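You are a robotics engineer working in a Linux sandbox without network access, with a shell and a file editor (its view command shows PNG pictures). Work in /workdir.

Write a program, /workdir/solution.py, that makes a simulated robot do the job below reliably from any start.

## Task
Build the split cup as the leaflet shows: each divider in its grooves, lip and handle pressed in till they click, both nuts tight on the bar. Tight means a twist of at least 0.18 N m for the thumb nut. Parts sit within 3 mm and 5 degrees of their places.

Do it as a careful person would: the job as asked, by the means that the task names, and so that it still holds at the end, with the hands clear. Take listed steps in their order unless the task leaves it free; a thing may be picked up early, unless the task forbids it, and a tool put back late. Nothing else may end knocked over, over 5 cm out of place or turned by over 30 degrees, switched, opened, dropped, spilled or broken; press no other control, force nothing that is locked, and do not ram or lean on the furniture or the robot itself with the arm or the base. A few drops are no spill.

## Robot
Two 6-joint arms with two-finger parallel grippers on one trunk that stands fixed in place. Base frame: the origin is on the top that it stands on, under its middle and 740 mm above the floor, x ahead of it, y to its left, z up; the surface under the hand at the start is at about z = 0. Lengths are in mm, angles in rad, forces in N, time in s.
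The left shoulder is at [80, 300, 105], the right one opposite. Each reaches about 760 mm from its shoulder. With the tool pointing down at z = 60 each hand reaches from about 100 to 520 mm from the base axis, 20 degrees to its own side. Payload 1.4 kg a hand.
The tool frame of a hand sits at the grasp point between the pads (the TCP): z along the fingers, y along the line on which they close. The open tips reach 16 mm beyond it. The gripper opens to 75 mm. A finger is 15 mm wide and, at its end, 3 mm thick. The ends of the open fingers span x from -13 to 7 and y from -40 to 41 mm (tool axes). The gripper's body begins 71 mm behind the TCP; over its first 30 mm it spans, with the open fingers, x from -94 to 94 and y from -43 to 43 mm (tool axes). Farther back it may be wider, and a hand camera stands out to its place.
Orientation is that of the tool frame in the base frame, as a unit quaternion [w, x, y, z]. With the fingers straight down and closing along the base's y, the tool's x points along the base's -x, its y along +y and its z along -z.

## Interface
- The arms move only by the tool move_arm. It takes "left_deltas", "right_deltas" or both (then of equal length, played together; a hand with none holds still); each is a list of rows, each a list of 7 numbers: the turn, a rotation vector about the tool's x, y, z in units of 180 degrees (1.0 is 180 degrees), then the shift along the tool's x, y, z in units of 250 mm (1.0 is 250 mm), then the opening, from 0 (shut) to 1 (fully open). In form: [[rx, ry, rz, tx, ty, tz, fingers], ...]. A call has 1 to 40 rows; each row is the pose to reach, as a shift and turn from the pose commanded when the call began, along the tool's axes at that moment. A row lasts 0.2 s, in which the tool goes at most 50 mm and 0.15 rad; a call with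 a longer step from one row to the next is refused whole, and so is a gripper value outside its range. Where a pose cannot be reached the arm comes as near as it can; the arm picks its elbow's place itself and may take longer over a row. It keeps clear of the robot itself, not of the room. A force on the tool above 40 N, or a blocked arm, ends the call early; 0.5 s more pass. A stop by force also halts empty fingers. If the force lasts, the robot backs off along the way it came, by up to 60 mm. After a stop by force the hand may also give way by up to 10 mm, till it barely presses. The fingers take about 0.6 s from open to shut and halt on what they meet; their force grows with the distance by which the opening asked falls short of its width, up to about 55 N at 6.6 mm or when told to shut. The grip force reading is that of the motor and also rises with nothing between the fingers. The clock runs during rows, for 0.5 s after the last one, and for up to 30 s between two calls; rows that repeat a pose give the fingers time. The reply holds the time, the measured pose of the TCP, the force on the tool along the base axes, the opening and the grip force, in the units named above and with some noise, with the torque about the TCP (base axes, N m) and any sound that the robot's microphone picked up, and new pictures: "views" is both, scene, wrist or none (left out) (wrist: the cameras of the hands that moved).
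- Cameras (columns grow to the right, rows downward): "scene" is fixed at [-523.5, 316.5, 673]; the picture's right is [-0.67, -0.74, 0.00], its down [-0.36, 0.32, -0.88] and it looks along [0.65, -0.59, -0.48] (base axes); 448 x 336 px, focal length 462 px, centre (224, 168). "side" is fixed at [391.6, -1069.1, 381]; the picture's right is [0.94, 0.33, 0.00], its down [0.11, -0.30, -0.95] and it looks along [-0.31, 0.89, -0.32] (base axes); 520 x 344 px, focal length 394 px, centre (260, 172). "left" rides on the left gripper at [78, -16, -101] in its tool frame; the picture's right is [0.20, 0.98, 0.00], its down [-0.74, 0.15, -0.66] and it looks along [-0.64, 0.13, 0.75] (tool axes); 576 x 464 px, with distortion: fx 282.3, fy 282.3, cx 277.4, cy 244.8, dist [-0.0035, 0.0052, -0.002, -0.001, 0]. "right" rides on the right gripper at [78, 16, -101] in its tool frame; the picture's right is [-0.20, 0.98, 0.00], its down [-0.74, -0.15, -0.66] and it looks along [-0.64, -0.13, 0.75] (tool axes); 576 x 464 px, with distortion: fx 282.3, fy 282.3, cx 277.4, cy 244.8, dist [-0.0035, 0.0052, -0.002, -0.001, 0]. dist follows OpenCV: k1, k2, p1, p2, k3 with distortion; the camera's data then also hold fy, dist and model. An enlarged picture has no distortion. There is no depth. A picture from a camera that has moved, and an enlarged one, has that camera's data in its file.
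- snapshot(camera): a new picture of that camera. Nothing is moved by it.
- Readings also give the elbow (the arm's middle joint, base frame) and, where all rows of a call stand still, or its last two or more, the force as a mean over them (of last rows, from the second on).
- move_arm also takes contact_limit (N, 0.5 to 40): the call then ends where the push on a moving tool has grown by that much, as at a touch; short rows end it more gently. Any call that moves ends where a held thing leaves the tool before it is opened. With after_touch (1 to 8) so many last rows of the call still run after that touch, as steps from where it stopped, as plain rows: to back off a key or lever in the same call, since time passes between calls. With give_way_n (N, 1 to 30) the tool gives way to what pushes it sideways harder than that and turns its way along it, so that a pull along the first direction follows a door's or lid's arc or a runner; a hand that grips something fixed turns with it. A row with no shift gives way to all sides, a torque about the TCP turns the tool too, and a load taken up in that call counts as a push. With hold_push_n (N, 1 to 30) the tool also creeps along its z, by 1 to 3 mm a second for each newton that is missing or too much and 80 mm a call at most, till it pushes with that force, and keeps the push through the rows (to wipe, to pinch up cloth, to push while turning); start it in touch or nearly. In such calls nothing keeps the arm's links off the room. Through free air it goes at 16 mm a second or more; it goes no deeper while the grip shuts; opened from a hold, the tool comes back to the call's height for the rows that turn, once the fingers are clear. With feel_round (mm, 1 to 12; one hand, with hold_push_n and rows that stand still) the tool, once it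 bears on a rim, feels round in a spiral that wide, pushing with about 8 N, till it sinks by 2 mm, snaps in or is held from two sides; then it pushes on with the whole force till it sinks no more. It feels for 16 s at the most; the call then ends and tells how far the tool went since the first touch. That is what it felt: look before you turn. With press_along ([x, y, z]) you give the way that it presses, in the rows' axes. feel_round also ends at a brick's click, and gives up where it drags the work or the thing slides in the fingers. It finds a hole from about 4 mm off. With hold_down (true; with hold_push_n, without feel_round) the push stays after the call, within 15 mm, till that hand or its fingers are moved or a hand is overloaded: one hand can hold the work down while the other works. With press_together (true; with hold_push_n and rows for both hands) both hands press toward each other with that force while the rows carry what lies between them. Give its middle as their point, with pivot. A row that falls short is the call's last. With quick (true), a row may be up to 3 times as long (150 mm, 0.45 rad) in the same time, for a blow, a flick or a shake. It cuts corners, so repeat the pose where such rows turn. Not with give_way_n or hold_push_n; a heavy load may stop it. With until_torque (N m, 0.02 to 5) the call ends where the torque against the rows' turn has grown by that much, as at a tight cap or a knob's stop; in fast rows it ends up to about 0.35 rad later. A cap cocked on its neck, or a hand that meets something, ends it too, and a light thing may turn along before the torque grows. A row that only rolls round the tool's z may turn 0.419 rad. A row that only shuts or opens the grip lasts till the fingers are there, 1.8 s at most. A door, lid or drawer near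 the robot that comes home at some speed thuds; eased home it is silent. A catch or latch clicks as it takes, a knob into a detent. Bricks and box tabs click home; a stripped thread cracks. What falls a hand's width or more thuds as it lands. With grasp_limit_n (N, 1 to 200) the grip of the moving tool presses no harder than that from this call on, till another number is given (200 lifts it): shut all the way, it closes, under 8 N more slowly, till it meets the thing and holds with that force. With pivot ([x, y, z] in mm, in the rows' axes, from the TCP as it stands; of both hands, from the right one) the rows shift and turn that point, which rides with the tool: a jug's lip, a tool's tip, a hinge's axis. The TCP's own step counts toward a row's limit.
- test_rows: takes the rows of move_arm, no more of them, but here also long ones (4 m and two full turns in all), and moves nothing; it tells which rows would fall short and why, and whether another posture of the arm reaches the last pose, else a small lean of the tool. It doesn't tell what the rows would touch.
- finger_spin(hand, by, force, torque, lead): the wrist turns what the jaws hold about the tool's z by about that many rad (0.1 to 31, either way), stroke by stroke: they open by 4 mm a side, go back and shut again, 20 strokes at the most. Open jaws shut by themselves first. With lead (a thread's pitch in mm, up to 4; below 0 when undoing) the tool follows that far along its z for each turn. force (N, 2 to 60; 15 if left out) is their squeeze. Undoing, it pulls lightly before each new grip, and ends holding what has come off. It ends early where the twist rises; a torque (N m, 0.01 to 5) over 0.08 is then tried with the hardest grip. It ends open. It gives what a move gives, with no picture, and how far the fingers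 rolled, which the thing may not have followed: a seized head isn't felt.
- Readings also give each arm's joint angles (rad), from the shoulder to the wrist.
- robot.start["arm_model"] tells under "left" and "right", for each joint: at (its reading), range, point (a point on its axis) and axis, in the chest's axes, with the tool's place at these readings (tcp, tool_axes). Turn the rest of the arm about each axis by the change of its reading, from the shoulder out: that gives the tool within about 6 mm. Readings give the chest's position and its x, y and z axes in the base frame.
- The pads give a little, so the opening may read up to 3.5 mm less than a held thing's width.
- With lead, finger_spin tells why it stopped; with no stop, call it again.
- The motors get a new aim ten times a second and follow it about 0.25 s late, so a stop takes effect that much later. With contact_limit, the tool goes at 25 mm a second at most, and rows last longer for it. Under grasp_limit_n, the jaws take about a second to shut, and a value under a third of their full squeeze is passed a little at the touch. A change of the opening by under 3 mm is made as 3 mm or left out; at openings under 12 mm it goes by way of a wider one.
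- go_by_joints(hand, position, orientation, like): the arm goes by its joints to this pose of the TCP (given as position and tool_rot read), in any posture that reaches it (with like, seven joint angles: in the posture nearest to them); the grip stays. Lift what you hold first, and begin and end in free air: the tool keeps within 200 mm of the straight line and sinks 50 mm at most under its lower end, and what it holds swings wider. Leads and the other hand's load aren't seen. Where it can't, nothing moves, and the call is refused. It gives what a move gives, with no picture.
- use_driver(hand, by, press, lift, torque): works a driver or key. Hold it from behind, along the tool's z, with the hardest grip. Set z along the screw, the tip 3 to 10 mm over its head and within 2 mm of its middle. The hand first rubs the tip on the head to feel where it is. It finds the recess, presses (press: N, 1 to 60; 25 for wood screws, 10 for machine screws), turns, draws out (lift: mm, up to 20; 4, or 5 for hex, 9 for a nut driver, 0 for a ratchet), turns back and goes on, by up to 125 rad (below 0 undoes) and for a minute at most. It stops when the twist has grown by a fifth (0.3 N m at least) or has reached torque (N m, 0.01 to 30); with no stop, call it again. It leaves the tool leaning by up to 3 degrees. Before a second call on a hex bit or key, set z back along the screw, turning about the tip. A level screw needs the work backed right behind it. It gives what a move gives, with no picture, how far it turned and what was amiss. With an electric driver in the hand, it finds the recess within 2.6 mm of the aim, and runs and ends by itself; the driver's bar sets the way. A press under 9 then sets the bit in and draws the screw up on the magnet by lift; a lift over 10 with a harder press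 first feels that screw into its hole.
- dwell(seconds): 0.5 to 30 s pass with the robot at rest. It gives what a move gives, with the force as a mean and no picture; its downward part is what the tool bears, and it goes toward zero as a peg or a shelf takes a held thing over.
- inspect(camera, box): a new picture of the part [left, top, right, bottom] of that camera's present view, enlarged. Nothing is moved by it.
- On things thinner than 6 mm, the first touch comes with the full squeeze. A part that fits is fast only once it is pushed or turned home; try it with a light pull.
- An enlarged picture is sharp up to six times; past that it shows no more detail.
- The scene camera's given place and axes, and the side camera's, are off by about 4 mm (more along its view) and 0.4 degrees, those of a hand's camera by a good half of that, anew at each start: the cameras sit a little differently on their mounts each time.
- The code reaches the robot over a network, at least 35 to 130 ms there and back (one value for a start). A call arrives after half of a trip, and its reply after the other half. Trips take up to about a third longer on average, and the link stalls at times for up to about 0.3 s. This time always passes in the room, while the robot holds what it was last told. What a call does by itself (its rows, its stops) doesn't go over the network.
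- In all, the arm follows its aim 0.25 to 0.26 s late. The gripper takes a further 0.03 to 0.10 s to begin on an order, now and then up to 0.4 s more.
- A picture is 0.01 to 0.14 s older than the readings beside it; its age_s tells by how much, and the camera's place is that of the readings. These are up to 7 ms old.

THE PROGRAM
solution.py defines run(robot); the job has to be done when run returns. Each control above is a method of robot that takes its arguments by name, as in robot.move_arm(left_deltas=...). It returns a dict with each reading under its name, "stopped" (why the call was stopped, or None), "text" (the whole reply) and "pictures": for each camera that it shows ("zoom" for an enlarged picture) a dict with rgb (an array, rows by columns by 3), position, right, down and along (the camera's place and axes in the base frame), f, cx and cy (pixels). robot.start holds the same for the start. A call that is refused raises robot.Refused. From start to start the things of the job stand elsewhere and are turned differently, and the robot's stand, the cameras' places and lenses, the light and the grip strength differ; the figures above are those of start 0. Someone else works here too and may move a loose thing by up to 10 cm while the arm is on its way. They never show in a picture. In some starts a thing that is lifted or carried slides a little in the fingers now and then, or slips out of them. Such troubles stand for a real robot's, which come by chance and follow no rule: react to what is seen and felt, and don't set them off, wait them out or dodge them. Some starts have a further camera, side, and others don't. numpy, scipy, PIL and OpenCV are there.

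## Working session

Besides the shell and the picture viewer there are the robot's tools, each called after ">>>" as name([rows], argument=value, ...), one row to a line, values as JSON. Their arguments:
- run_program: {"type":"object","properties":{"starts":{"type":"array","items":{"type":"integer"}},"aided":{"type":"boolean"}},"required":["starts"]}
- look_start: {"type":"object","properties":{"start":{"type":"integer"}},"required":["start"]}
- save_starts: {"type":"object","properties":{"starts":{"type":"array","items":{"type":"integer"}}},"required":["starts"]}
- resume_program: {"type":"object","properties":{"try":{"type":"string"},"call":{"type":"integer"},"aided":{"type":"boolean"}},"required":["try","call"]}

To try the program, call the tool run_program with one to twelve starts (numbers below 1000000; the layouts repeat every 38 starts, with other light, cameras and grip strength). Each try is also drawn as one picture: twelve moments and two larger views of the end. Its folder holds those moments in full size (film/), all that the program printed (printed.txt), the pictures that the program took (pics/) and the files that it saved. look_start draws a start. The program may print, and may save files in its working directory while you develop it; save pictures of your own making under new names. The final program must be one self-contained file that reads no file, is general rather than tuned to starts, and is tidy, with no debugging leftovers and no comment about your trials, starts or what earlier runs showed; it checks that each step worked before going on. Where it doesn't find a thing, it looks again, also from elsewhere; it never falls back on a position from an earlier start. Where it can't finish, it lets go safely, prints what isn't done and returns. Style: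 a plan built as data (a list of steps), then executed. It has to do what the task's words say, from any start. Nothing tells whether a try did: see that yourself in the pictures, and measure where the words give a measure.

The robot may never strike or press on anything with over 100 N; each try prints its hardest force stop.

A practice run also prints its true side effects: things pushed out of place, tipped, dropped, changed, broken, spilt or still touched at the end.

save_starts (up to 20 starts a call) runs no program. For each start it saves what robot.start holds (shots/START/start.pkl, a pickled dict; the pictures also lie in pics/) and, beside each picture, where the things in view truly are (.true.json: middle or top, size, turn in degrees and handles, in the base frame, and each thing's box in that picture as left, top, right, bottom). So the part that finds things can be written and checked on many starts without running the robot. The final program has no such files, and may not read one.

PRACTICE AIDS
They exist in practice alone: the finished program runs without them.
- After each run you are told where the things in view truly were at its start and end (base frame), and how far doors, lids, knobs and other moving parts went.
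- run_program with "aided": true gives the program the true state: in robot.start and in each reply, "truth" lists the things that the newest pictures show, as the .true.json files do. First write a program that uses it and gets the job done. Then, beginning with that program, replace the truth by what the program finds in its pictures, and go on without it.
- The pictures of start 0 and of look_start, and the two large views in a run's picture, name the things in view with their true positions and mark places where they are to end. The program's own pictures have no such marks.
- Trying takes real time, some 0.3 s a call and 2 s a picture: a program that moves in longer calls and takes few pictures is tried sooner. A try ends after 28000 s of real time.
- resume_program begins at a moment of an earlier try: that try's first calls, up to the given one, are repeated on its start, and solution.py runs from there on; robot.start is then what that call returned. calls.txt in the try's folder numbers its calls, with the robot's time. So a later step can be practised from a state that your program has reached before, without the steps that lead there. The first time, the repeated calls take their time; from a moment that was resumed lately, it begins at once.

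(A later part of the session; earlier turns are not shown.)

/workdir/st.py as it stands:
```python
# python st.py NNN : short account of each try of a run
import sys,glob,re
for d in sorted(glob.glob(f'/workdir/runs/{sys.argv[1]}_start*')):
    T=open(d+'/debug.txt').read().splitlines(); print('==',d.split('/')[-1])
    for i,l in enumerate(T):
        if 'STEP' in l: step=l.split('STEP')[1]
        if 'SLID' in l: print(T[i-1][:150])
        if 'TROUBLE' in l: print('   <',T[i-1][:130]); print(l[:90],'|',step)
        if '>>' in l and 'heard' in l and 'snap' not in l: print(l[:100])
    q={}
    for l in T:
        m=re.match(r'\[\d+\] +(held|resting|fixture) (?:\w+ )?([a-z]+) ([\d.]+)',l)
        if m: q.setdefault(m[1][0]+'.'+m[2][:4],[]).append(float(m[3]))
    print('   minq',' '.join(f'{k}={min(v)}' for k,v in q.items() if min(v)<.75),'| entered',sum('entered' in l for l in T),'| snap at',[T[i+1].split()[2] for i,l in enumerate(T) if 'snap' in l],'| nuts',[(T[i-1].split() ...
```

>>> run_program(starts=[21,59,9,10,11,12,13,15,16,17])

```text
start 21: the program ran to its end; ended at 650 s after 540 calls; force stops 0; side effects: none; picture: runs/024_start21/film.png
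truly, at the start (base frame, mm): narrow divider middle [409.0, -404.0, 47.0], turned -45.0 degrees; medium divider middle [494.0, -319.0, 47.0], turned -45.0 degrees; wide divider middle [467.0, -346.0, 47.0], turned -45.0 degrees; medium divider middle [383.0, -431.0, 47.0], turned -45.0 degrees; narrow divider middle [438.0, -375.0, 47.0], turned -45.0 degrees; clamp bar middle [156.0, -161.0, 6.0], turned -36.0 degrees; thumb nut middle [319.0, -506.0, 8.0], turned -12.0 degrees; thumb nut middle [492.0, -509.0, 8.0], turned -8.0 degrees; cup handle middle [58.0, -84.0, 42.0], turned -45.0 degrees; pouring lip middle [108.0, -36.0, 39.0], turned -45.0 degrees; leaflet middle [409.0, 1.0, 133.0], turned -30.0 degrees; split cup middle [277.0, -213.0, 59.0], turned -45.0 degrees; scraper middle [571.0, -532.0, 61.0], turned -45.0 degrees
truly, at the end (base frame, mm): narrow divider middle [305.0, -189.0, 51.0], turned -45.0 degrees; medium divider middle [265.0, -229.0, 51.0], turned -45.0 degrees; wide divider middle [278.0, -215.0, 51.0], turned -45.0 degrees; medium divider middle [291.0, -202.0, 51.0], turned -45.0 degrees; narrow divider middle [251.0, -242.0, 51.0], turned -45.0 degrees; clamp bar middle [156.0, -161.0, 6.0], turned -36.0 degrees; thumb nut middle [319.0, -506.0, 8.0], turned -12.0 degrees; thumb nut middle [492.0, -509.0, 8.0], turned -8.0 degrees; cup handle middle [215.0, -152.0, 55.0], turned -45.0 degrees; pouring lip middle [331.0, -268.0, 71.0], turned -45.0 degrees; split cup middle [276.0, -213.0, 59.0], turned -45.0 degrees; leaflet middle [409.0, 1.0, 133.0], turned -30.0 degrees; scraper middle [571.0, -532.0, 61.0], turned -45.0 degrees; scraper middle [614.0, -489.0, 61.0], turned -45.0 degrees
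Trying to find the bar: a place is out of the arm's reach.
Trying to find the bar: a place is out of the arm's reach.
Trying to find the bar: a place is out of the arm's reach.
Trying to find the bar: a place is out of the arm's reach.
Trying to find the bar: a place is out of the arm's reach.
Trying to find the bar: a place is out of the arm's reach.
Not done: find the bar; lay the bar over the studs; find the first nut; find the second nut; screw the first nut tight; screw the second nut tight.
cpu 51 calls 541 pictures 120

start 59: the program ran to its end; ended at 601 s after 509 calls; force stops 0; side effects: none; picture: runs/024_start59/film.png
truly, at the start (base frame, mm): narrow divider middle [409.0, -404.0, 47.0], turned -45.0 degrees; medium divider middle [494.0, -319.0, 47.0], turned -45.0 degrees; wide divider middle [467.0, -346.0, 47.0], turned -45.0 degrees; medium divider middle [383.0, -431.0, 47.0], turned -45.0 degrees; narrow divider middle [438.0, -375.0, 47.0], turned -45.0 degrees; clamp bar middle [156.0, -161.0, 6.0], turned -36.0 degrees; thumb nut middle [319.0, -506.0, 8.0], turned -12.0 degrees; thumb nut middle [492.0, -509.0, 8.0], turned -8.0 degrees; cup handle middle [58.0, -84.0, 42.0], turned -45.0 degrees; pouring lip middle [108.0, -36.0, 39.0], turned -45.0 degrees; leaflet middle [409.0, 1.0, 133.0], turned -30.0 degrees; split cup middle [277.0, -213.0, 59.0], turned -45.0 degrees; scraper middle [571.0, -532.0, 61.0], turned -45.0 degrees
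truly, at the end (base frame, mm): narrow divider middle [307.0, -190.0, 51.0], turned -45.0 degrees; medium divider middle [266.0, -230.0, 51.0], turned -45.0 degrees; wide divider middle [279.0, -217.0, 51.0], turned -45.0 degrees; medium divider middle [293.0, -204.0, 51.0], turned -45.0 degrees; narrow divider middle [253.0, -244.0, 51.0], turned -45.0 degrees; clamp bar middle [156.0, -161.0, 6.0], turned -36.0 degrees; thumb nut middle [319.0, -506.0, 8.0], turned -12.0 degrees; thumb nut middle [492.0, -509.0, 8.0], turned -8.0 degrees; cup handle middle [216.0, -153.0, 55.0], turned -45.0 degrees; pouring lip middle [331.0, -268.0, 71.0], turned -45.0 degrees; split cup middle [277.0, -214.0, 59.0], turned -45.0 degrees; leaflet middle [409.0, 1.0, 133.0], turned -30.0 degrees; scraper middle [571.0, -532.0, 61.0], turned -45.0 degrees; scraper middle [614.0, -489.0, 61.0], turned -45.0 degrees
Trying to find the bar: a place is out of the arm's reach.
Trying to find the bar: a place is out of the arm's reach.
Trying to find the bar: a place is out of the arm's reach.
Trying to find the bar: a place is out of the arm's reach.
Trying to find the bar: a place is out of the arm's reach.
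Trying to find the bar: a place is out of the arm's reach.
Not done: find the bar; lay the bar over the studs; find the first nut; find the second nut; screw the first nut tight; screw the second nut tight.
cpu 52 calls 510 pictures 118

start 9: the program ran to its end; ended at 1411 s after 1145 calls; force stops 0; side effects: none; picture: runs/024_start9/film.png
truly, at the start (base frame, mm): narrow divider middle [254.0, -425.0, 47.0], turned -90.0 degrees; medium divider middle [374.0, -425.0, 47.0], turned -90.0 degrees; wide divider middle [336.0, -425.0, 47.0], turned -90.0 degrees; medium divider middle [216.0, -425.0, 47.0], turned -90.0 degrees; narrow divider middle [294.0, -425.0, 47.0], turned -90.0 degrees; clamp bar middle [188.0, -69.0, 6.0], turned -94.0 degrees; thumb nut middle [203.0, -568.0, 8.0], turned -99.0 degrees; thumb nut middle [338.0, -518.0, 8.0], turned -68.0 degrees; cup handle middle [231.0, 50.0, 42.0], turned -90.0 degrees; pouring lip middle [301.0, 48.0, 39.0], turned -90.0 degrees; scraper middle [278.0, -630.0, 61.0], turned -89.0 degrees; beaker middle [253.0, -730.0, 45.0], turned -90.0 degrees; scraper middle [338.0, -630.0, 61.0], turned -90.0 degrees; paddle middle [363.0, -730.0, 83.0], turned -90.0 degrees; mixer stand middle [278.0, -910.0, 77.0], turned -90.0 degrees; leaflet middle [447.0, 690.0, 133.0], turned -90.0 degrees
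truly, at the end (base frame, mm): narrow divider middle [333.0, -201.0, 51.0], turned 89.0 degrees; medium divider middle [276.0, -200.0, 51.0], turned 90.0 degrees; wide divider middle [294.0, -201.0, 51.0], turned 90.0 degrees; medium divider middle [314.0, -201.0, 51.0], turned 90.0 degrees; narrow divider middle [257.0, -200.0, 51.0], turned 90.0 degrees; clamp bar middle [294.0, -201.0, 99.0], turned -91.0 degrees; thumb nut middle [364.0, -201.0, 112.0], turned 122.0 degrees; thumb nut middle [226.0, -199.0, 112.0], turned 75.0 degrees; cup handle middle [295.0, -111.0, 55.0], turned -91.0 degrees; pouring lip middle [294.0, -274.0, 71.0], turned -90.0 degrees; scraper middle [278.0, -630.0, 61.0], turned -89.0 degrees; scraper middle [338.0, -630.0, 61.0], turned -90.0 degrees; split cup middle [295.0, -196.0, 59.0], turned -90.0 degrees; beaker middle [253.0, -730.0, 45.0], turned -90.0 degrees; paddle middle [363.0, -730.0, 83.0], turned -90.0 degrees; leaflet middle [447.0, 690.0, 133.0], turned -90.0 degrees
Trying to lay the bar over the studs: the bar isn't where it was.
The split cup is built.
cpu 53 calls 1146 pictures 208

start 10: the program ran to its end; ended at 1309 s after 1016 calls; force stops 0; side effects: none; picture: runs/024_start10/film.png
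truly, at the start (base frame, mm): narrow divider middle [254.0, -425.0, 47.0], turned -90.0 degrees; medium divider middle [374.0, -425.0, 47.0], turned -90.0 degrees; wide divider middle [336.0, -425.0, 47.0], turned -90.0 degrees; medium divider middle [216.0, -425.0, 47.0], turned -90.0 degrees; narrow divider middle [294.0, -425.0, 47.0], turned -90.0 degrees; clamp bar middle [276.0, -54.0, 6.0], turned -114.0 degrees; thumb nut middle [131.0, -538.0, 8.0], turned -62.0 degrees; thumb nut middle [356.0, -547.0, 8.0], turned -58.0 degrees; cup handle middle [231.0, 50.0, 42.0], turned -90.0 degrees; pouring lip middle [301.0, 48.0, 39.0], turned -90.0 degrees; scraper middle [278.0, -630.0, 61.0], turned -90.0 degrees; beaker middle [253.0, -730.0, 45.0], turned -90.0 degrees; scraper middle [338.0, -630.0, 61.0], turned -90.0 degrees; paddle middle [363.0, -730.0, 83.0], turned -90.0 degrees; drip glass middle [218.0, 505.0, 50.0], turned -90.0 degrees; mixer stand middle [278.0, -910.0, 77.0], turned -90.0 degrees
truly, at the end (base frame, mm): narrow divider middle [332.0, -200.0, 51.0], turned 90.0 degrees; medium divider middle [276.0, -200.0, 51.0], turned 90.0 degrees; wide divider middle [294.0, -200.0, 51.0], turned 90.0 degrees; medium divider middle [313.0, -200.0, 51.0], turned 90.0 degrees; narrow divider middle [257.0, -199.0, 51.0], turned 90.0 degrees; clamp bar middle [295.0, -200.0, 99.0], turned 90.0 degrees; thumb nut middle [363.0, -200.0, 112.0], turned 123.0 degrees; thumb nut middle [225.0, -200.0, 112.0], turned 73.0 degrees; cup handle middle [295.0, -111.0, 55.0], turned -90.0 degrees; pouring lip middle [294.0, -274.0, 71.0], turned -90.0 degrees; scraper middle [278.0, -630.0, 61.0], turned -90.0 degrees; scraper middle [338.0, -630.0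, 61.0], turned -90.0 degrees; split cup middle [294.0, -197.0, 59.0], turned -90.0 degrees; drip glass middle [218.0, 505.0, 50.0], turned -90.0 degrees; beaker middle [253.0, -730.0, 45.0], turned -90.0 degrees; paddle middle [363.0, -730.0, 83.0], turned -90.0 degrees
The split cup is built.
cpu 52 calls 1017 pictures 187

start 11: the program ran to its end; ended at 718 s after 636 calls; force stops 0; side effects: split handle is still touched; picture: runs/024_start11/film.png
truly, at the start (base frame, mm): narrow divider middle [254.0, -425.0, 47.0], turned -90.0 degrees; medium divider middle [374.0, -425.0, 47.0], turned -90.0 degrees; wide divider middle [336.0, -425.0, 47.0], turned -90.0 degrees; medium divider middle [216.0, -425.0, 47.0], turned -90.0 degrees; narrow divider middle [294.0, -425.0, 47.0], turned -90.0 degrees; clamp bar middle [305.0, -37.0, 6.0], turned -87.0 degrees; thumb nut middle [129.0, -546.0, 8.0], turned -86.0 degrees; thumb nut middle [232.0, -565.0, 8.0], turned -85.0 degrees; cup handle middle [231.0, 50.0, 42.0], turned -90.0 degrees; pouring lip middle [301.0, 48.0, 39.0], turned -90.0 degrees; scraper middle [278.0, -630.0, 61.0], turned -90.0 degrees; beaker middle [253.0, -730.0, 45.0], turned -90.0 degrees; scraper middle [338.0, -630.0, 61.0], turned -90.0 degrees; paddle middle [363.0, -730.0, 83.0], turned -90.0 degrees; flat stick middle [235.0, 505.0, 109.0], turned 180.0 degrees; drip glass middle [218.0, 505.0, 50.0], turned -90.0 degrees
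truly, at the end (base frame, mm): narrow divider middle [333.0, -201.0, 51.0], turned 89.0 degrees; medium divider middle [276.0, -199.0, 51.0], turned 90.0 degrees; wide divider middle [295.0, -199.0, 51.0], turned 90.0 degrees; medium divider middle [314.0, -200.0, 51.0], turned 90.0 degrees; narrow divider middle [257.0, -199.0, 51.0], turned 89.0 degrees; clamp bar middle [305.0, -37.0, 6.0], turned -87.0 degrees; thumb nut middle [129.0, -546.0, 8.0], turned -86.0 degrees; thumb nut middle [232.0, -565.0, 8.0], turned -85.0 degrees; cup handle middle [224.0, -437.0, 118.0], turned 139.0 degrees; pouring lip middle [294.0, -274.0, 71.0], turned -90.0 degrees; scraper middle [278.0, -630.0, 61.0], turned -90.0 degrees; scraper middle [338.0, -630.0, 61.0], turned -90.0 degrees; flat stick middle [235.0, 505.0, 109.0], turned 180.0 degrees; split cup middle [295.0, -196.0, 59.0], turned -90.0 degrees; drip glass middle [218.0, 505.0, 50.0], turned -90.0 degrees; spout cap middle [153.0, 435.0, 11.0], turned -90.0 degrees
Trying to click in the handle: the handle isn't seen between the fingers.
Trying to click in the handle: the handle isn't seen between the fingers.
Trying to click in the handle: the handle isn't seen between the fingers.
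Trying to click in the handle: the handle isn't seen between the fingers.
Trying to click in the handle: the handle isn't seen between the fingers.
Trying to click in the handle: the handle isn't seen between the fingers.
Trying to put back what is in hand: the handle isn't seen between the fingers.
Trying to put back what is in hand: the handle isn't seen between the fingers.
Trying to put back what is in hand: the handle isn't seen between the fingers.
Trying to put back what is in hand: the handle isn't seen between the fingers.
Trying to put back what is in hand: the handle isn't seen between the fingers.
Trying to put back what is in hand: the handle isn't seen between the fingers.
Not done: click in the handle; find the bar; lay the bar over the studs; find the first nut; find the second nut; screw the first nut tight; screw the second nut tight.
cpu 33 calls 637 pictures 142

start 12: the program ran to its end; ended at 1388 s after 1078 calls; force stops 0; side effects: none; picture: runs/024_start12/film.png
truly, at the start (base frame, mm): narrow divider middle [254.0, -425.0, 47.0], turned -90.0 degrees; medium divider middle [374.0, -425.0, 47.0], turned -90.0 degrees; wide divider middle [336.0, -425.0, 47.0], turned -90.0 degrees; medium divider middle [216.0, -425.0, 47.0], turned -90.0 degrees; narrow divider middle [294.0, -425.0, 47.0], turned -90.0 degrees; clamp bar middle [255.0, -57.0, 6.0], turned -109.0 degrees; thumb nut middle [140.0, -538.0, 8.0], turned -128.0 degrees; thumb nut middle [240.0, -567.0, 8.0], turned -106.0 degrees; cup handle middle [231.0, 50.0, 42.0], turned -90.0 degrees; pouring lip middle [301.0, 48.0, 39.0], turned -90.0 degrees; scraper middle [278.0, -630.0, 61.0], turned -90.0 degrees; beaker middle [253.0, -730.0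, 45.0], turned -90.0 degrees; scraper middle [338.0, -630.0, 61.0], turned -90.0 degrees; paddle middle [363.0, -730.0, 83.0], turned -90.0 degrees; flat stick middle [235.0, 505.0, 109.0], turned 180.0 degrees; drip glass middle [218.0, 505.0, 50.0], turned -90.0 degrees
truly, at the end (base frame, mm): narrow divider middle [333.0, -200.0, 51.0], turned 90.0 degrees; medium divider middle [276.0, -200.0, 51.0], turned 90.0 degrees; wide divider middle [295.0, -200.0, 51.0], turned 90.0 degrees; medium divider middle [314.0, -201.0, 51.0], turned 90.0 degrees; narrow divider middle [256.0, -201.0, 51.0], turned 90.0 degrees; clamp bar middle [295.0, -199.0, 99.0], turned 90.0 degrees; thumb nut middle [225.0, -199.0, 112.0], turned 75.0 degrees; thumb nut middle [363.0, -201.0, 112.0], turned 153.0 degrees; cup handle middle [295.0, -111.0, 55.0], turned -90.0 degrees; pouring lip middle [294.0, -274.0, 71.0], turned -91.0 degrees; scraper middle [278.0, -630.0, 61.0], turned -90.0 degrees; scraper middle [338.0, -630.0, 61.0], turned -90.0 degrees; flat stick middle [235.0, 505.0, 109.0], turned 180.0 degrees; split cup middle [295.0, -196.0, 59.0], turned -90.0 degrees; drip glass middle [218.0, 505.0, 50.0], turned -90.0 degrees; spout cap middle [153.0, 435.0, 11.0], turned -90.0 degrees
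The split cup is built.
cpu 53 calls 1079 pictures 195

start 13: the program ran to its end; ended at 1261 s after 1000 calls; force stops 0; side effects: none; picture: runs/024_start13/film.png
truly, at the start (base frame, mm): narrow divider middle [254.0, -425.0, 47.0], turned -90.0 degrees; medium divider middle [374.0, -425.0, 47.0], turned -90.0 degrees; wide divider middle [336.0, -425.0, 47.0], turned -90.0 degrees; medium divider middle [216.0, -425.0, 47.0], turned -90.0 degrees; narrow divider middle [294.0, -425.0, 47.0], turned -90.0 degrees; clamp bar middle [207.0, -66.0, 6.0], turned -75.0 degrees; thumb nut middle [159.0, -463.0, 8.0], turned -103.0 degrees; thumb nut middle [317.0, -557.0, 8.0], turned -103.0 degrees; cup handle middle [231.0, 50.0, 42.0], turned -90.0 degrees; pouring lip middle [301.0, 48.0, 39.0], turned -90.0 degrees; scraper middle [278.0, -630.0, 61.0], turned -90.0 degrees; scraper middle [338.0, -630.0, 61.0], turned -90.0 degrees; beaker middle [253.0, -730.0, 45.0], turned -90.0 degrees; paddle middle [363.0, -730.0, 83.0], turned -90.0 degrees; flat stick middle [235.0, 505.0, 109.0], turned 180.0 degrees; mixer stand middle [278.0, -910.0, 77.0], turned -90.0 degrees
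truly, at the end (base frame, mm): narrow divider middle [332.0, -200.0, 51.0], turned 90.0 degrees; medium divider middle [276.0, -200.0, 51.0], turned 90.0 degrees; wide divider middle [294.0, -201.0, 51.0], turned 90.0 degrees; medium divider middle [314.0, -200.0, 51.0], turned 90.0 degrees; narrow divider middle [256.0, -199.0, 51.0], turned 90.0 degrees; clamp bar middle [294.0, -200.0, 99.0], turned -91.0 degrees; thumb nut middle [363.0, -200.0, 112.0], turned 61.0 degrees; thumb nut middle [225.0, -200.0, 112.0], turned 15.0 degrees; cup handle middle [295.0, -111.0, 55.0], turned -90.0 degrees; pouring lip middle [294.0, -274.0, 71.0], turned -90.0 degrees; scraper middle [278.0, -630.0, 61.0], turned -90.0 degrees; scraper middle [338.0, -630.0, 61.0], turned -90.0 degrees; flat stick middle [235.0, 505.0, 109.0], turned 180.0 degrees; split cup middle [294.0, -196.0, 59.0], turned -90.0 degrees; beaker middle [253.0, -730.0, 45.0], turned -90.0 degrees; paddle middle [363.0, -730.0, 83.0], turned -90.0 degrees
The split cup is built.
cpu 52 calls 1001 pictures 185

start 15: the program ran to its end; ended at 1432 s after 1085 calls; force stops 0; side effects: none; picture: runs/024_start15/film.png
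truly, at the start (base frame, mm): narrow divider middle [254.0, -425.0, 47.0], turned -90.0 degrees; medium divider middle [374.0, -425.0, 47.0], turned -90.0 degrees; wide divider middle [336.0, -425.0, 47.0], turned -90.0 degrees; medium divider middle [216.0, -425.0, 47.0], turned -90.0 degrees; narrow divider middle [294.0, -425.0, 47.0], turned -90.0 degrees; clamp bar middle [278.0, -76.0, 6.0], turned -101.0 degrees; thumb nut middle [88.0, -492.0, 8.0], turned -71.0 degrees; thumb nut middle [207.0, -549.0, 8.0], turned -86.0 degrees; cup handle middle [231.0, 50.0, 42.0], turned -90.0 degrees; pouring lip middle [301.0, 48.0, 39.0], turned -90.0 degrees; scraper middle [278.0, -630.0, 61.0], turned -90.0 degrees; scraper middle [338.0, -630.0, 61.0], turned -90.0 degrees; beaker middle [253.0, -730.0, 45.0], turned -90.0 degrees; spout cap middle [153.0, 435.0, 11.0], turned -90.0 degrees; spout middle [78.0, 450.0, 26.0], turned -90.0 degrees; split cup middle [295.0, -196.0, 59.0], turned -90.0 degrees
truly, at the end (base frame, mm): narrow divider middle [332.0, -202.0, 51.0], turned 90.0 degrees; medium divider middle [276.0, -201.0, 51.0], turned 90.0 degrees; wide divider middle [295.0, -201.0, 51.0], turned 90.0 degrees; medium divider middle [314.0, -201.0, 51.0], turned 90.0 degrees; narrow divider middle [257.0, -201.0, 51.0], turned 90.0 degrees; clamp bar middle [295.0, -200.0, 99.0], turned 90.0 degrees; thumb nut middle [226.0, -200.0, 112.0], turned 132.0 degrees; thumb nut middle [364.0, -201.0, 112.0], turned 125.0 degrees; cup handle middle [295.0, -111.0, 55.0], turned -90.0 degrees; pouring lip middle [294.0, -274.0, 71.0], turned -90.0 degrees; scraper middle [338.0, -630.0, 61.0], turned -90.0 degrees; split cup middle [295.0, -196.0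, 59.0], turned -90.0 degrees; spout cap middle [153.0, 435.0, 11.0], turned -90.0 degrees; beaker middle [253.0, -730.0, 45.0], turned -90.0 degrees; paddle middle [363.0, -730.0, 83.0], turned -90.0 degrees; spout middle [78.0, 450.0, 26.0], turned -90.0 degrees
The split cup is built.
cpu 53 calls 1086 pictures 193

start 16: the program ran to its end; ended at 1350 s after 1126 calls; force stops 0; side effects: none; picture: runs/024_start16/film.png
truly, at the start (base frame, mm): narrow divider middle [254.0, -425.0, 47.0], turned -90.0 degrees; medium divider middle [374.0, -425.0, 47.0], turned -90.0 degrees; wide divider middle [336.0, -425.0, 47.0], turned -90.0 degrees; medium divider middle [216.0, -425.0, 47.0], turned -90.0 degrees; narrow divider middle [294.0, -425.0, 47.0], turned -90.0 degrees; clamp bar middle [276.0, -67.0, 6.0], turned -107.0 degrees; thumb nut middle [121.0, -519.0, 8.0], turned -110.0 degrees; thumb nut middle [173.0, -519.0, 8.0], turned -81.0 degrees; cup handle middle [231.0, 50.0, 42.0], turned -90.0 degrees; pouring lip middle [301.0, 48.0, 39.0], turned -90.0 degrees; scraper middle [282.0, -630.0, 61.0], turned -90.0 degrees; beaker middle [253.0, -730.0, 45.0], turned -90.0 degrees; scraper middle [338.0, -630.0, 61.0], turned -90.0 degrees; paddle middle [363.0, -730.0, 83.0], turned -90.0 degrees; flat stick middle [235.0, 505.0, 109.0], turned 180.0 degrees; mixer stand middle [278.0, -910.0, 77.0], turned -90.0 degrees
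truly, at the end (base frame, mm): narrow divider middle [332.0, -202.0, 51.0], turned 90.0 degrees; medium divider middle [275.0, -200.0, 51.0], turned 90.0 degrees; wide divider middle [295.0, -201.0, 51.0], turned 90.0 degrees; medium divider middle [314.0, -201.0, 51.0], turned 90.0 degrees; narrow divider middle [256.0, -200.0, 51.0], turned 90.0 degrees; clamp bar middle [294.0, -201.0, 99.0], turned 90.0 degrees; thumb nut middle [363.0, -200.0, 112.0], turned 95.0 degrees; thumb nut middle [225.0, -200.0, 112.0], turned 103.0 degrees; cup handle middle [295.0, -111.0, 55.0], turned -90.0 degrees; pouring lip middle [294.0, -274.0, 71.0], turned -90.0 degrees; scraper middle [282.0, -630.0, 61.0], turned -90.0 degrees; scraper middle [338.0, -630.0, 61.0], turned -90.0 degrees; flat stick middle [235.0, 505.0, 109.0], turned 180.0 degrees; split cup middle [294.0, -197.0, 59.0], turned -90.0 degrees; beaker middle [253.0, -730.0, 45.0], turned -90.0 degrees; paddle middle [363.0, -730.0, 83.0], turned -90.0 degrees
The split cup is built.
cpu 54 calls 1127 pictures 197

start 17: the program ran to its end; ended at 1407 s after 1087 calls; force stops 0; side effects: none; picture: runs/024_start17/film.png
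truly, at the start (base frame, mm): narrow divider middle [254.0, -425.0, 47.0], turned -90.0 degrees; medium divider middle [374.0, -425.0, 47.0], turned -90.0 degrees; wide divider middle [336.0, -425.0, 47.0], turned -90.0 degrees; medium divider middle [216.0, -425.0, 47.0], turned -90.0 degrees; narrow divider middle [294.0, -425.0, 47.0], turned -90.0 degrees; clamp bar middle [250.0, -41.0, 6.0], turned -105.0 degrees; thumb nut middle [104.0, -500.0, 8.0], turned -111.0 degrees; thumb nut middle [194.0, -528.0, 8.0], turned -74.0 degrees; cup handle middle [231.0, 50.0, 42.0], turned -90.0 degrees; pouring lip middle [301.0, 48.0, 39.0], turned -90.0 degrees; scraper middle [278.0, -630.0, 61.0], turned -90.0 degrees; beaker middle [253.0, -730.0, 45.0], turned -90.0 degrees; scraper middle [338.0, -630.0, 61.0], turned -90.0 degrees; paddle middle [363.0, -730.0, 83.0], turned -90.0 degrees; flat stick middle [235.0, 505.0, 109.0], turned 180.0 degrees; drip glass middle [218.0, 505.0, 50.0], turned -90.0 degrees
truly, at the end (base frame, mm): narrow divider middle [333.0, -200.0, 51.0], turned 90.0 degrees; medium divider middle [276.0, -199.0, 51.0], turned 90.0 degrees; wide divider middle [294.0, -200.0, 51.0], turned 90.0 degrees; medium divider middle [314.0, -200.0, 51.0], turned 90.0 degrees; narrow divider middle [257.0, -199.0, 51.0], turned 90.0 degrees; clamp bar middle [295.0, -199.0, 99.0], turned 89.0 degrees; thumb nut middle [226.0, -199.0, 112.0], turned 73.0 degrees; thumb nut middle [364.0, -200.0, 112.0], turned 95.0 degrees; cup handle middle [295.0, -110.0, 55.0], turned -90.0 degrees; pouring lip middle [294.0, -274.0, 71.0], turned -91.0 degrees; scraper middle [278.0, -630.0, 61.0], turned -90.0 degrees; scraper middle [338.0, -630.0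, 61.0], turned -90.0 degrees; flat stick middle [235.0, 505.0, 109.0], turned 180.0 degrees; split cup middle [295.0, -196.0, 59.0], turned -90.0 degrees; drip glass middle [218.0, 505.0, 50.0], turned -90.0 degrees; beaker middle [253.0, -730.0, 45.0], turned -90.0 degrees
The split cup is built.
cpu 52 calls 1088 pictures 187
```

```bash
cd /workdir && python st.py 024
```

```text
== 024_start10
   minq f.rack=0.74 | entered 10 | snap at ['19', '19'] | nuts [('10', '-0.52'), ('10', '-0.07')] twist 0.6
== 024_start11
[401]   held lip 0.74 [-0.03  1.07 -1.18 -0.04  0.07 -0.3 ] slid 0.87 [ 0.04  1.22 -1.35  1.8   0.02 -0.08]
   < [455]   held handle 0.33 [ 0.15 -0.34 -0.17 -0.07 -0.1   0.02] slid 0.52 [-0.01  1.29 -8.66 -3.31 -0.02 -0.03]
[455] TROUBLE the handle isn't seen between the fingers |  click in the handle 0
   < [470]   held handle 0.34 [ 0.25 -0.23  0.07 -0.1  -0.09  0.01] slid 0.53 [ 0.03  0.59 -6.12 -0.7  -0.02  0.01]
[470] TROUBLE the handle isn't seen between the fingers |  click in the handle 1
   < [486]   held handle 0.43 [ 0.22  0.02  0.11 -0.06 -0.1   0.04] slid 0.53 [ 0.01 -0.73 -1.79  3.6  -0.01 -0.  ]
[486] TROUBLE the handle isn't seen between the fingers |  click in the handle 2
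   < [501]   held handle 0.31 [ 0.25 -0.06  0.14 -0.12 -0.05  0.12] slid 0.56 [-0.01  2.89 -9.62 -1.87 -0.01 -0.01]
[501] TROUBLE the handle isn't seen between the fingers |  click in the handle 3
   < [517]   held handle 0.41 [ 0.22 -0.36 -0.3   0.07 -0.11  0.03] slid 0.53 [-0.    8.2   8.    5.86 -0.   -0.  ]
[517] TROUBLE the handle isn't seen between the fingers |  click in the handle 4
   < [532]   held handle 0.35 [ 0.19 -0.43 -0.41  0.07 -0.04  0.06] slid 0.56 [-0.03  1.76 -8.12 -1.8  -0.01 -0.04]
[532] TROUBLE the handle isn't seen between the fingers |  click in the handle 5
   < [548]   held handle 0.43 [ 0.24 -0.08  0.06 -0.06 -0.15  0.04] slid 0.53 [-0.   -2.24 -1.93  0.91 -0.01 -0.01]
[548] TROUBLE the handle isn't seen between the fingers |  put back what is in hand 0
   < [564]   held handle 0.43 [ 0.18  0.05  0.04  0.05 -0.1   0.04] slid 0.52 [ 0.04 -2.39 -3.04 -0.91 -0.02  0.01]
[564] TROUBLE the handle isn't seen between the fingers |  put back what is in hand 1
   < [580]   held handle 0.43 [ 0.15 -0.04  0.01 -0.05 -0.08  0.05] slid 0.5 [ 0.    6.99  9.44  6.26 -0.    0.  ]
[580] TROUBLE the handle isn't seen between the fingers |  put back what is in hand 2
   < [596]   held handle 0.42 [ 0.24 -0.16 -0.01 -0.05 -0.16  0.02] slid 0.51 [-0.   -1.57 -2.01  1.88 -0.01 -0.01]
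[596] TROUBLE the handle isn't seen between the fingers |  put back what is in hand 3
   < [612]   held handle 0.43 [ 0.26 -0.13 -0.01 -0.06 -0.14  0.06] slid 0.5 [ 0.   -4.72 -2.75 -4.47 -0.03 -0.01]
[612] TROUBLE the handle isn't seen between the fingers |  put back what is in hand 4
   < [628]   held handle 0.42 [ 0.24  0.06  0.22 -0.12 -0.12  0.05] slid 0.54 [-0.01 -5.29 -2.53 -5.29 -0.02 -0.01]
[628] TROUBLE the handle isn't seen between the fingers |  put back what is in hand 5
   minq h.lip=0.74 h.hand=0.31 | entered 6 | snap at ['19'] | nuts [] twist 0
== 024_start12
   minq  | entered 10 | snap at ['19', '19'] | nuts [('10', '-0.7'), ('10', '-0.05')] twist 0.57
== 024_start13
   minq f.rack=0.74 r.divi=0.74 f.cup=0.74 | entered 10 | snap at ['19', '19'] | nuts [('10', '-0.79'), ('10', '-0.14')] twist 0.56
== 024_start15
   minq  | entered 10 | snap at ['19', '14'] | nuts [('10', '-0.28'), ('10', '-0.2')] twist 0.45
== 024_start16
[503]   held handle 0.93 [ 0.09  0.09  0.22  0.15  0.04 -0.09] slid 0.99 [-0.    0.08  0.6   0.74 -0.    0.  ]
   minq f.rack=0.74 r.divi=0.73 f.cup=0.72 h.hand=0.72 | entered 10 | snap at ['19', '19'] | nuts [('10', '-1.04'), ('10', '0.22')] twist 0.57
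== 024_start17
   minq  | entered 10 | snap at ['19', '19'] | nuts [('10', '-0.29'), ('10', '-0.3')] twist 0.58
== 024_start21
   < [506] STEP find the bar 0
[507] TROUBLE a place is out of the arm's reach |  find the bar 0
   < [509] STEP find the bar 1
[512] TROUBLE a place is out of the arm's reach |  find the bar 1
   < [514] STEP find the bar 2
[517] TROUBLE a place is out of the arm's reach |  find the bar 2
   < [519] STEP find the bar 3
[522] TROUBLE a place is out of the arm's reach |  find the bar 3
   < [524] STEP find the bar 4
[527] TROUBLE a place is out of the arm's reach |  find the bar 4
   < [529] STEP find the bar 5
[532] TROUBLE a place is out of the arm's reach |  find the bar 5
   minq r.divi=0.71 h.lip=0.74 h.hand=0.74 | entered 7 | snap at ['19', '19'] | nuts [] twist 0
== 024_start59
[385]   held lip 0.73 [-0.01  0.15 -0.13 -0.05 -0.14 -0.03] slid 0.83 [-0.05 -0.54 -0.16 -2.93 -0.03 -0.02]
   < [475] STEP find the bar 0
[476] TROUBLE a place is out of the arm's reach |  find the bar 0
   < [478] STEP find the bar 1
[481] TROUBLE a place is out of the arm's reach |  find the bar 1
   < [483] STEP find the bar 2
[486] TROUBLE a place is out of the arm's reach |  find the bar 2
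   < [488] STEP find the bar 3
[491] TROUBLE a place is out of the arm's reach |  find the bar 3
   < [493] STEP find the bar 4
[496] TROUBLE a place is out of the arm's reach |  find the bar 4
   < [498] STEP find the bar 5
[501] TROUBLE a place is out of the arm's reach |  find the bar 5
   minq r.divi=0.72 h.lip=0.7 h.hand=0.72 | entered 7 | snap at ['cup', '14'] | nuts [] twist 0
== 024_start9
   < [511]   resting bar 0.32 [ 1.26 -0.7   0.27 -0.91  0.04  0.41]
[511] TROUBLE the bar isn't where it was |  lay the bar over the studs 0
   minq r.bar=0.32 | entered 10 | snap at ['19', '14'] | nuts [('10', '-0.67'), ('10', '-0.01')] twist 0.56
```

```bash
cd /workdir && cat LIB && wc -l src/*.py && cat build.py && cat src/arm.py
```

```text
geo chain shapes models vision calibration arm survey parts bench job plan
  172 src/arm.py
  212 src/bench.py
   73 src/calibration.py
   99 src/chain.py
   84 src/geo.py
  357 src/job.py
  106 src/models.py
   72 src/parts.py
   98 src/plan.py
  105 src/shapes.py
   85 src/survey.py
  240 src/vision.py
 1703 total
import sys,re
def join(names):
    out=[]
    for n in names:
        t=open(n if '/' in n or n.endswith('.py') else f'src/{n}.py').read()
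        t=re.sub(r'^from \w+ import \*\n','',t,flags=re.M).strip('\n')
        out.append(t)
    return '\n\n\n'.join(out)+'\n'
if __name__=='__main__':
    open('solution.py','w').write(join(sys.argv[1:]+['dev_head.py']))
from calibration import *

# ---------------------------------------------------------------- moving and looking

FULL_OPENING = 75.0
JOINT_LAG = np.array([0.003, 0.003, 0.0045, 0.005, 0.004, 0.004])
JOINT_STIFFNESS = np.array([80.0, 80.0, 80.0, 10.0, 10.0, 10.0])


class Trouble(Exception):
    """Something did not go as it should."""


class Arm:
    """The right arm. Poses are true ones, in the calibration's world."""

    def __init__(self, robot):
        self.robot = robot
        self.chain = Chain(robot.start)
        self.calibration = Calibration(self.chain)
        self.lens = Picture(robot.start["pictures"]["right"])
        self.sounds = []
        self.note(robot.start)
        self.goal = self.joints
        self.lead = np.zeros(6)
        self.asked_opening = FULL_OPENING
        self.adrift = True

    def note(self, reply):
        w, x, y, z = reply["right_tool_rot"]
        rough = np.array(reply["right_joint angles"])[MOVING_JOINTS]
        fine = self.chain.solve(pose(reply["right_position"], Rotation.from_quat([x, y, z, w]).as_matrix()), rough)
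        self.joints = rough if fine is None else fine
        self.opening = reply["right_opening"]
        self.force = np.array(reply.get("right_mean force", reply["right_wrist_force"]))
        self.torque = np.array(reply["right_torque"])
        self.sounds.append(reply.get("heard") or "")
        self.reply = reply  #DBG
        extra = {k: v for k, v in reply.items() if not k.startswith(("left", "right_", "chest", "right joints allow")) and k not in ("time", "text", "pictures", "truth", "arm_model") and v is not None}  #DBG
        if extra: dbg("  >>", extra)  #DBG

    def heard(self, *words):
        return any(word in sound for word in words for sound in self.sounds)

    @property
    def pose(self):
        return self.calibration.hand(self.joints)

    @property
    def goal_pose(self):
        return self.calibration.hand(self.goal)

    def joints_for(self, target, pivot=(0, 0, TIP), near=None):
        """Joints for a pose, or None. Where the wrist can't bend that far, the tool leans about the pivot."""
        joints = self.chain.solve(target, self.chain.posture_for(target) if near is None else near,
                                  self.calibration.hand, pivot, self.chain.high[WRIST_PITCH] - 1.1 * LIMIT_MARGIN)
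        return joints if self.chain.allows(joints) else None

    def reachable_joints(self, target, pivot=(0, 0, TIP), near=None):
        joints = self.joints_for(target, pivot, near)
        if joints is None:
            raise Trouble("a place is out of the arm's reach")
        return joints

    def command(self, control, **arguments):
        try:
            reply = getattr(self.robot, control)(**arguments)
            self.note(reply)
            fault = reply["stopped"] or ("out of reach" in reply["text"] and "the arm fell short of a place")
        except self.robot.Refused as refusal:
            fault = f"a move was refused: {refusal}"
        if fault:
            self.goal, self.lead, self.adrift = self.joints, np.zeros(6), True
            raise Trouble(fault)

    def anchor(self):
        """Give the arm its present goal outright, so that later rows start from a known pose."""
        target = self.chain.tool(self.goal)
        x, y, z, w = Rotation.from_matrix(target[:3, :3]).as_quat().tolist()
        self.command("go_by_joints", hand="right", position=target[:3, 3].tolist(), orientation=[w, x, y, z],
                     like=np.insert(self.goal, 2, 0).tolist())
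        self.lead, self.adrift = np.zeros(6), False

    def play(self, goals, opening=None, leads=None):
        """Run through joint goals, a row each, leading each joint by its lag."""
        self.asked_opening = self.asked_opening if opening is None else opening
        goals = list(zip(goals, [None] * len(goals) if leads is None else leads))
        while goals:
            origin, rows = inverse(self.chain.tool(self.goal + self.lead)), []
            while goals and len(rows) < 40 and (not rows or np.linalg.norm(rows[-1][:3]) < 0.85):
                goal, lead = goals.pop(0)
                led = np.clip(self.lead + 1.5 * (goal - self.goal), np.minimum(-JOINT_LAG, 0.9 * self.lead),
                              np.maximum(JOINT_LAG, 0.9 * self.lead)) if lead is None else lead
                self.goal, self.lead = goal, np.clip(goal + led, self.chain.low + 0.004, self.chain.high - 0.004) - goal
                twist = twist_of(origin @ self.chain.tool(self.goal + self.lead))
                rows.append(np.r_[twist[3:] / np.pi, twist[:3] / 250, self.asked_opening / FULL_OPENING].tolist())
            self.command("move_arm", right_deltas=rows)

    def line_to(self, target, pivot=(0, 0, TIP), step=20.0):
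        """Joint goals that take the pivot straight to where it is at the target."""
        goals = [self.goal]
        here, there = self.calibration.hand(goals[0]) @ pose(pivot), target @ pose(pivot)
        gap = gap_between(here, there)
        count = int(max(np.linalg.norm(gap[:3]) / step, np.linalg.norm(gap[3:]) / 0.1)) + 1
        for k in range(1, count + 1):
            goals.append(self.reachable_joints(between(here, there, k / count) @ inverse(pose(pivot)), pivot, goals[-1]))
        return goals[1:]

    def glide(self, target, pivot=(0, 0, TIP), step=20.0):
        self.play(self.line_to(target, pivot, step))

    def lower(self, target, pivot=(0, 0, TIP)):
        """Glide down in short stages, and stop where the hand is held up."""
        goals = self.line_to(target, pivot, 4)
        for first in range(0, len(goals), 3):
            self.play(goals[first:first + 3])
            if (apply(self.pose, pivot) - apply(self.goal_pose, pivot))[2] > 5:
                dbg("  HELD UP", g6(self.goal_pose, self.pose))  #DBG
                raise Trouble("the hand met something on its way down")

    def swing_to(self, joints, opening=None):
        """Turn all joints evenly to new angles, easing in and out."""
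        change = np.abs(joints - self.goal)
        count = int((change[0] + change[4] + change[5] + 1.5 * change[1:4].max()) / 0.1) + 2
        speeds = np.minimum(np.minimum(np.arange(1, count + 1), np.arange(count, 0, -1)), 3)
        shares = np.cumsum(speeds) / speeds.sum()
        self.play(self.goal + shares[:, None] * (joints - self.goal), opening)

    def settle(self, target, points, tolerance, tries=8):
        """Work against the joints' friction till the points (tool axes) are over their places. Tells the miss."""
        points = np.atleast_2d(points)
        goal = self.reachable_joints(target, points.mean(0), self.goal)
        wanted = apply(self.calibration.hand(goal), points)
        if np.abs(goal - self.goal).max() > 0.008:
            self.glide(target, points.mean(0), 5)
        self.goal, self.lead = goal, self.goal + self.lead - goal
        for attempt in range(tries + 1):
            miss = np.linalg.norm((wanted - apply(self.pose, points)) * [1, 1, 0.4], axis=1).max()
            if miss < tolerance or attempt == tries:
                dbg("  settle", attempt, miss)  #DBG
                return miss
            self.play([goal], leads=[np.clip(self.lead + 0.8 * (goal - self.joints), -0.025, 0.025)])

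    def bear_down(self, force, point):
        """Wind up the joints so that the point (tool axes) presses straight down with that force (N)."""
        heights = apply(self.goal_pose, point)[2] - (self.calibration.hand(self.goal + 1e-3 * np.eye(6)) @ [*point, 1])[:, 2]
        lead = heights * force / JOINT_STIFFNESS
        count = int(np.abs(lead - self.lead).max() / 0.012) + 2
        self.play([self.goal] * count, leads=np.linspace(self.lead, lead, count + 1)[1:])

    def set_opening(self, opening):
        self.play([self.goal] * 3, opening, [self.lead] * 3)

    def come_to_rest(self):
        self.set_opening(self.asked_opening)

    def blank_view(self):
        return self.calibration.posed(View([], self.joints, self.opening))

    def look(self, *subjects):
        """A view with a close picture of each set of points, or else with the camera's whole picture."""
        view = self.blank_view()
        for points in subjects:
            pixels = self.lens.project(apply(inverse(view.camera), points))
            low, high = (pixels.min(0) - 14).clip(0, self.lens.size), (pixels.max(0) + 14).clip(0, self.lens.size)
            half = self.lens.size * np.clip(((high - low) / self.lens.size).max(), 0.2, 1) / 2
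            middle = ((low + high) / 2).clip(half, self.lens.size - half)
            frame = np.r_[middle - half, middle + half].round().astype(int).tolist()
            view.pictures.append(Picture(self.robot.inspect(camera="right", box=frame)["pictures"]["zoom"]))
        if not subjects:
            view.pictures.append(Picture(self.robot.snapshot(camera="right")["pictures"]["right"]))
        return view
```

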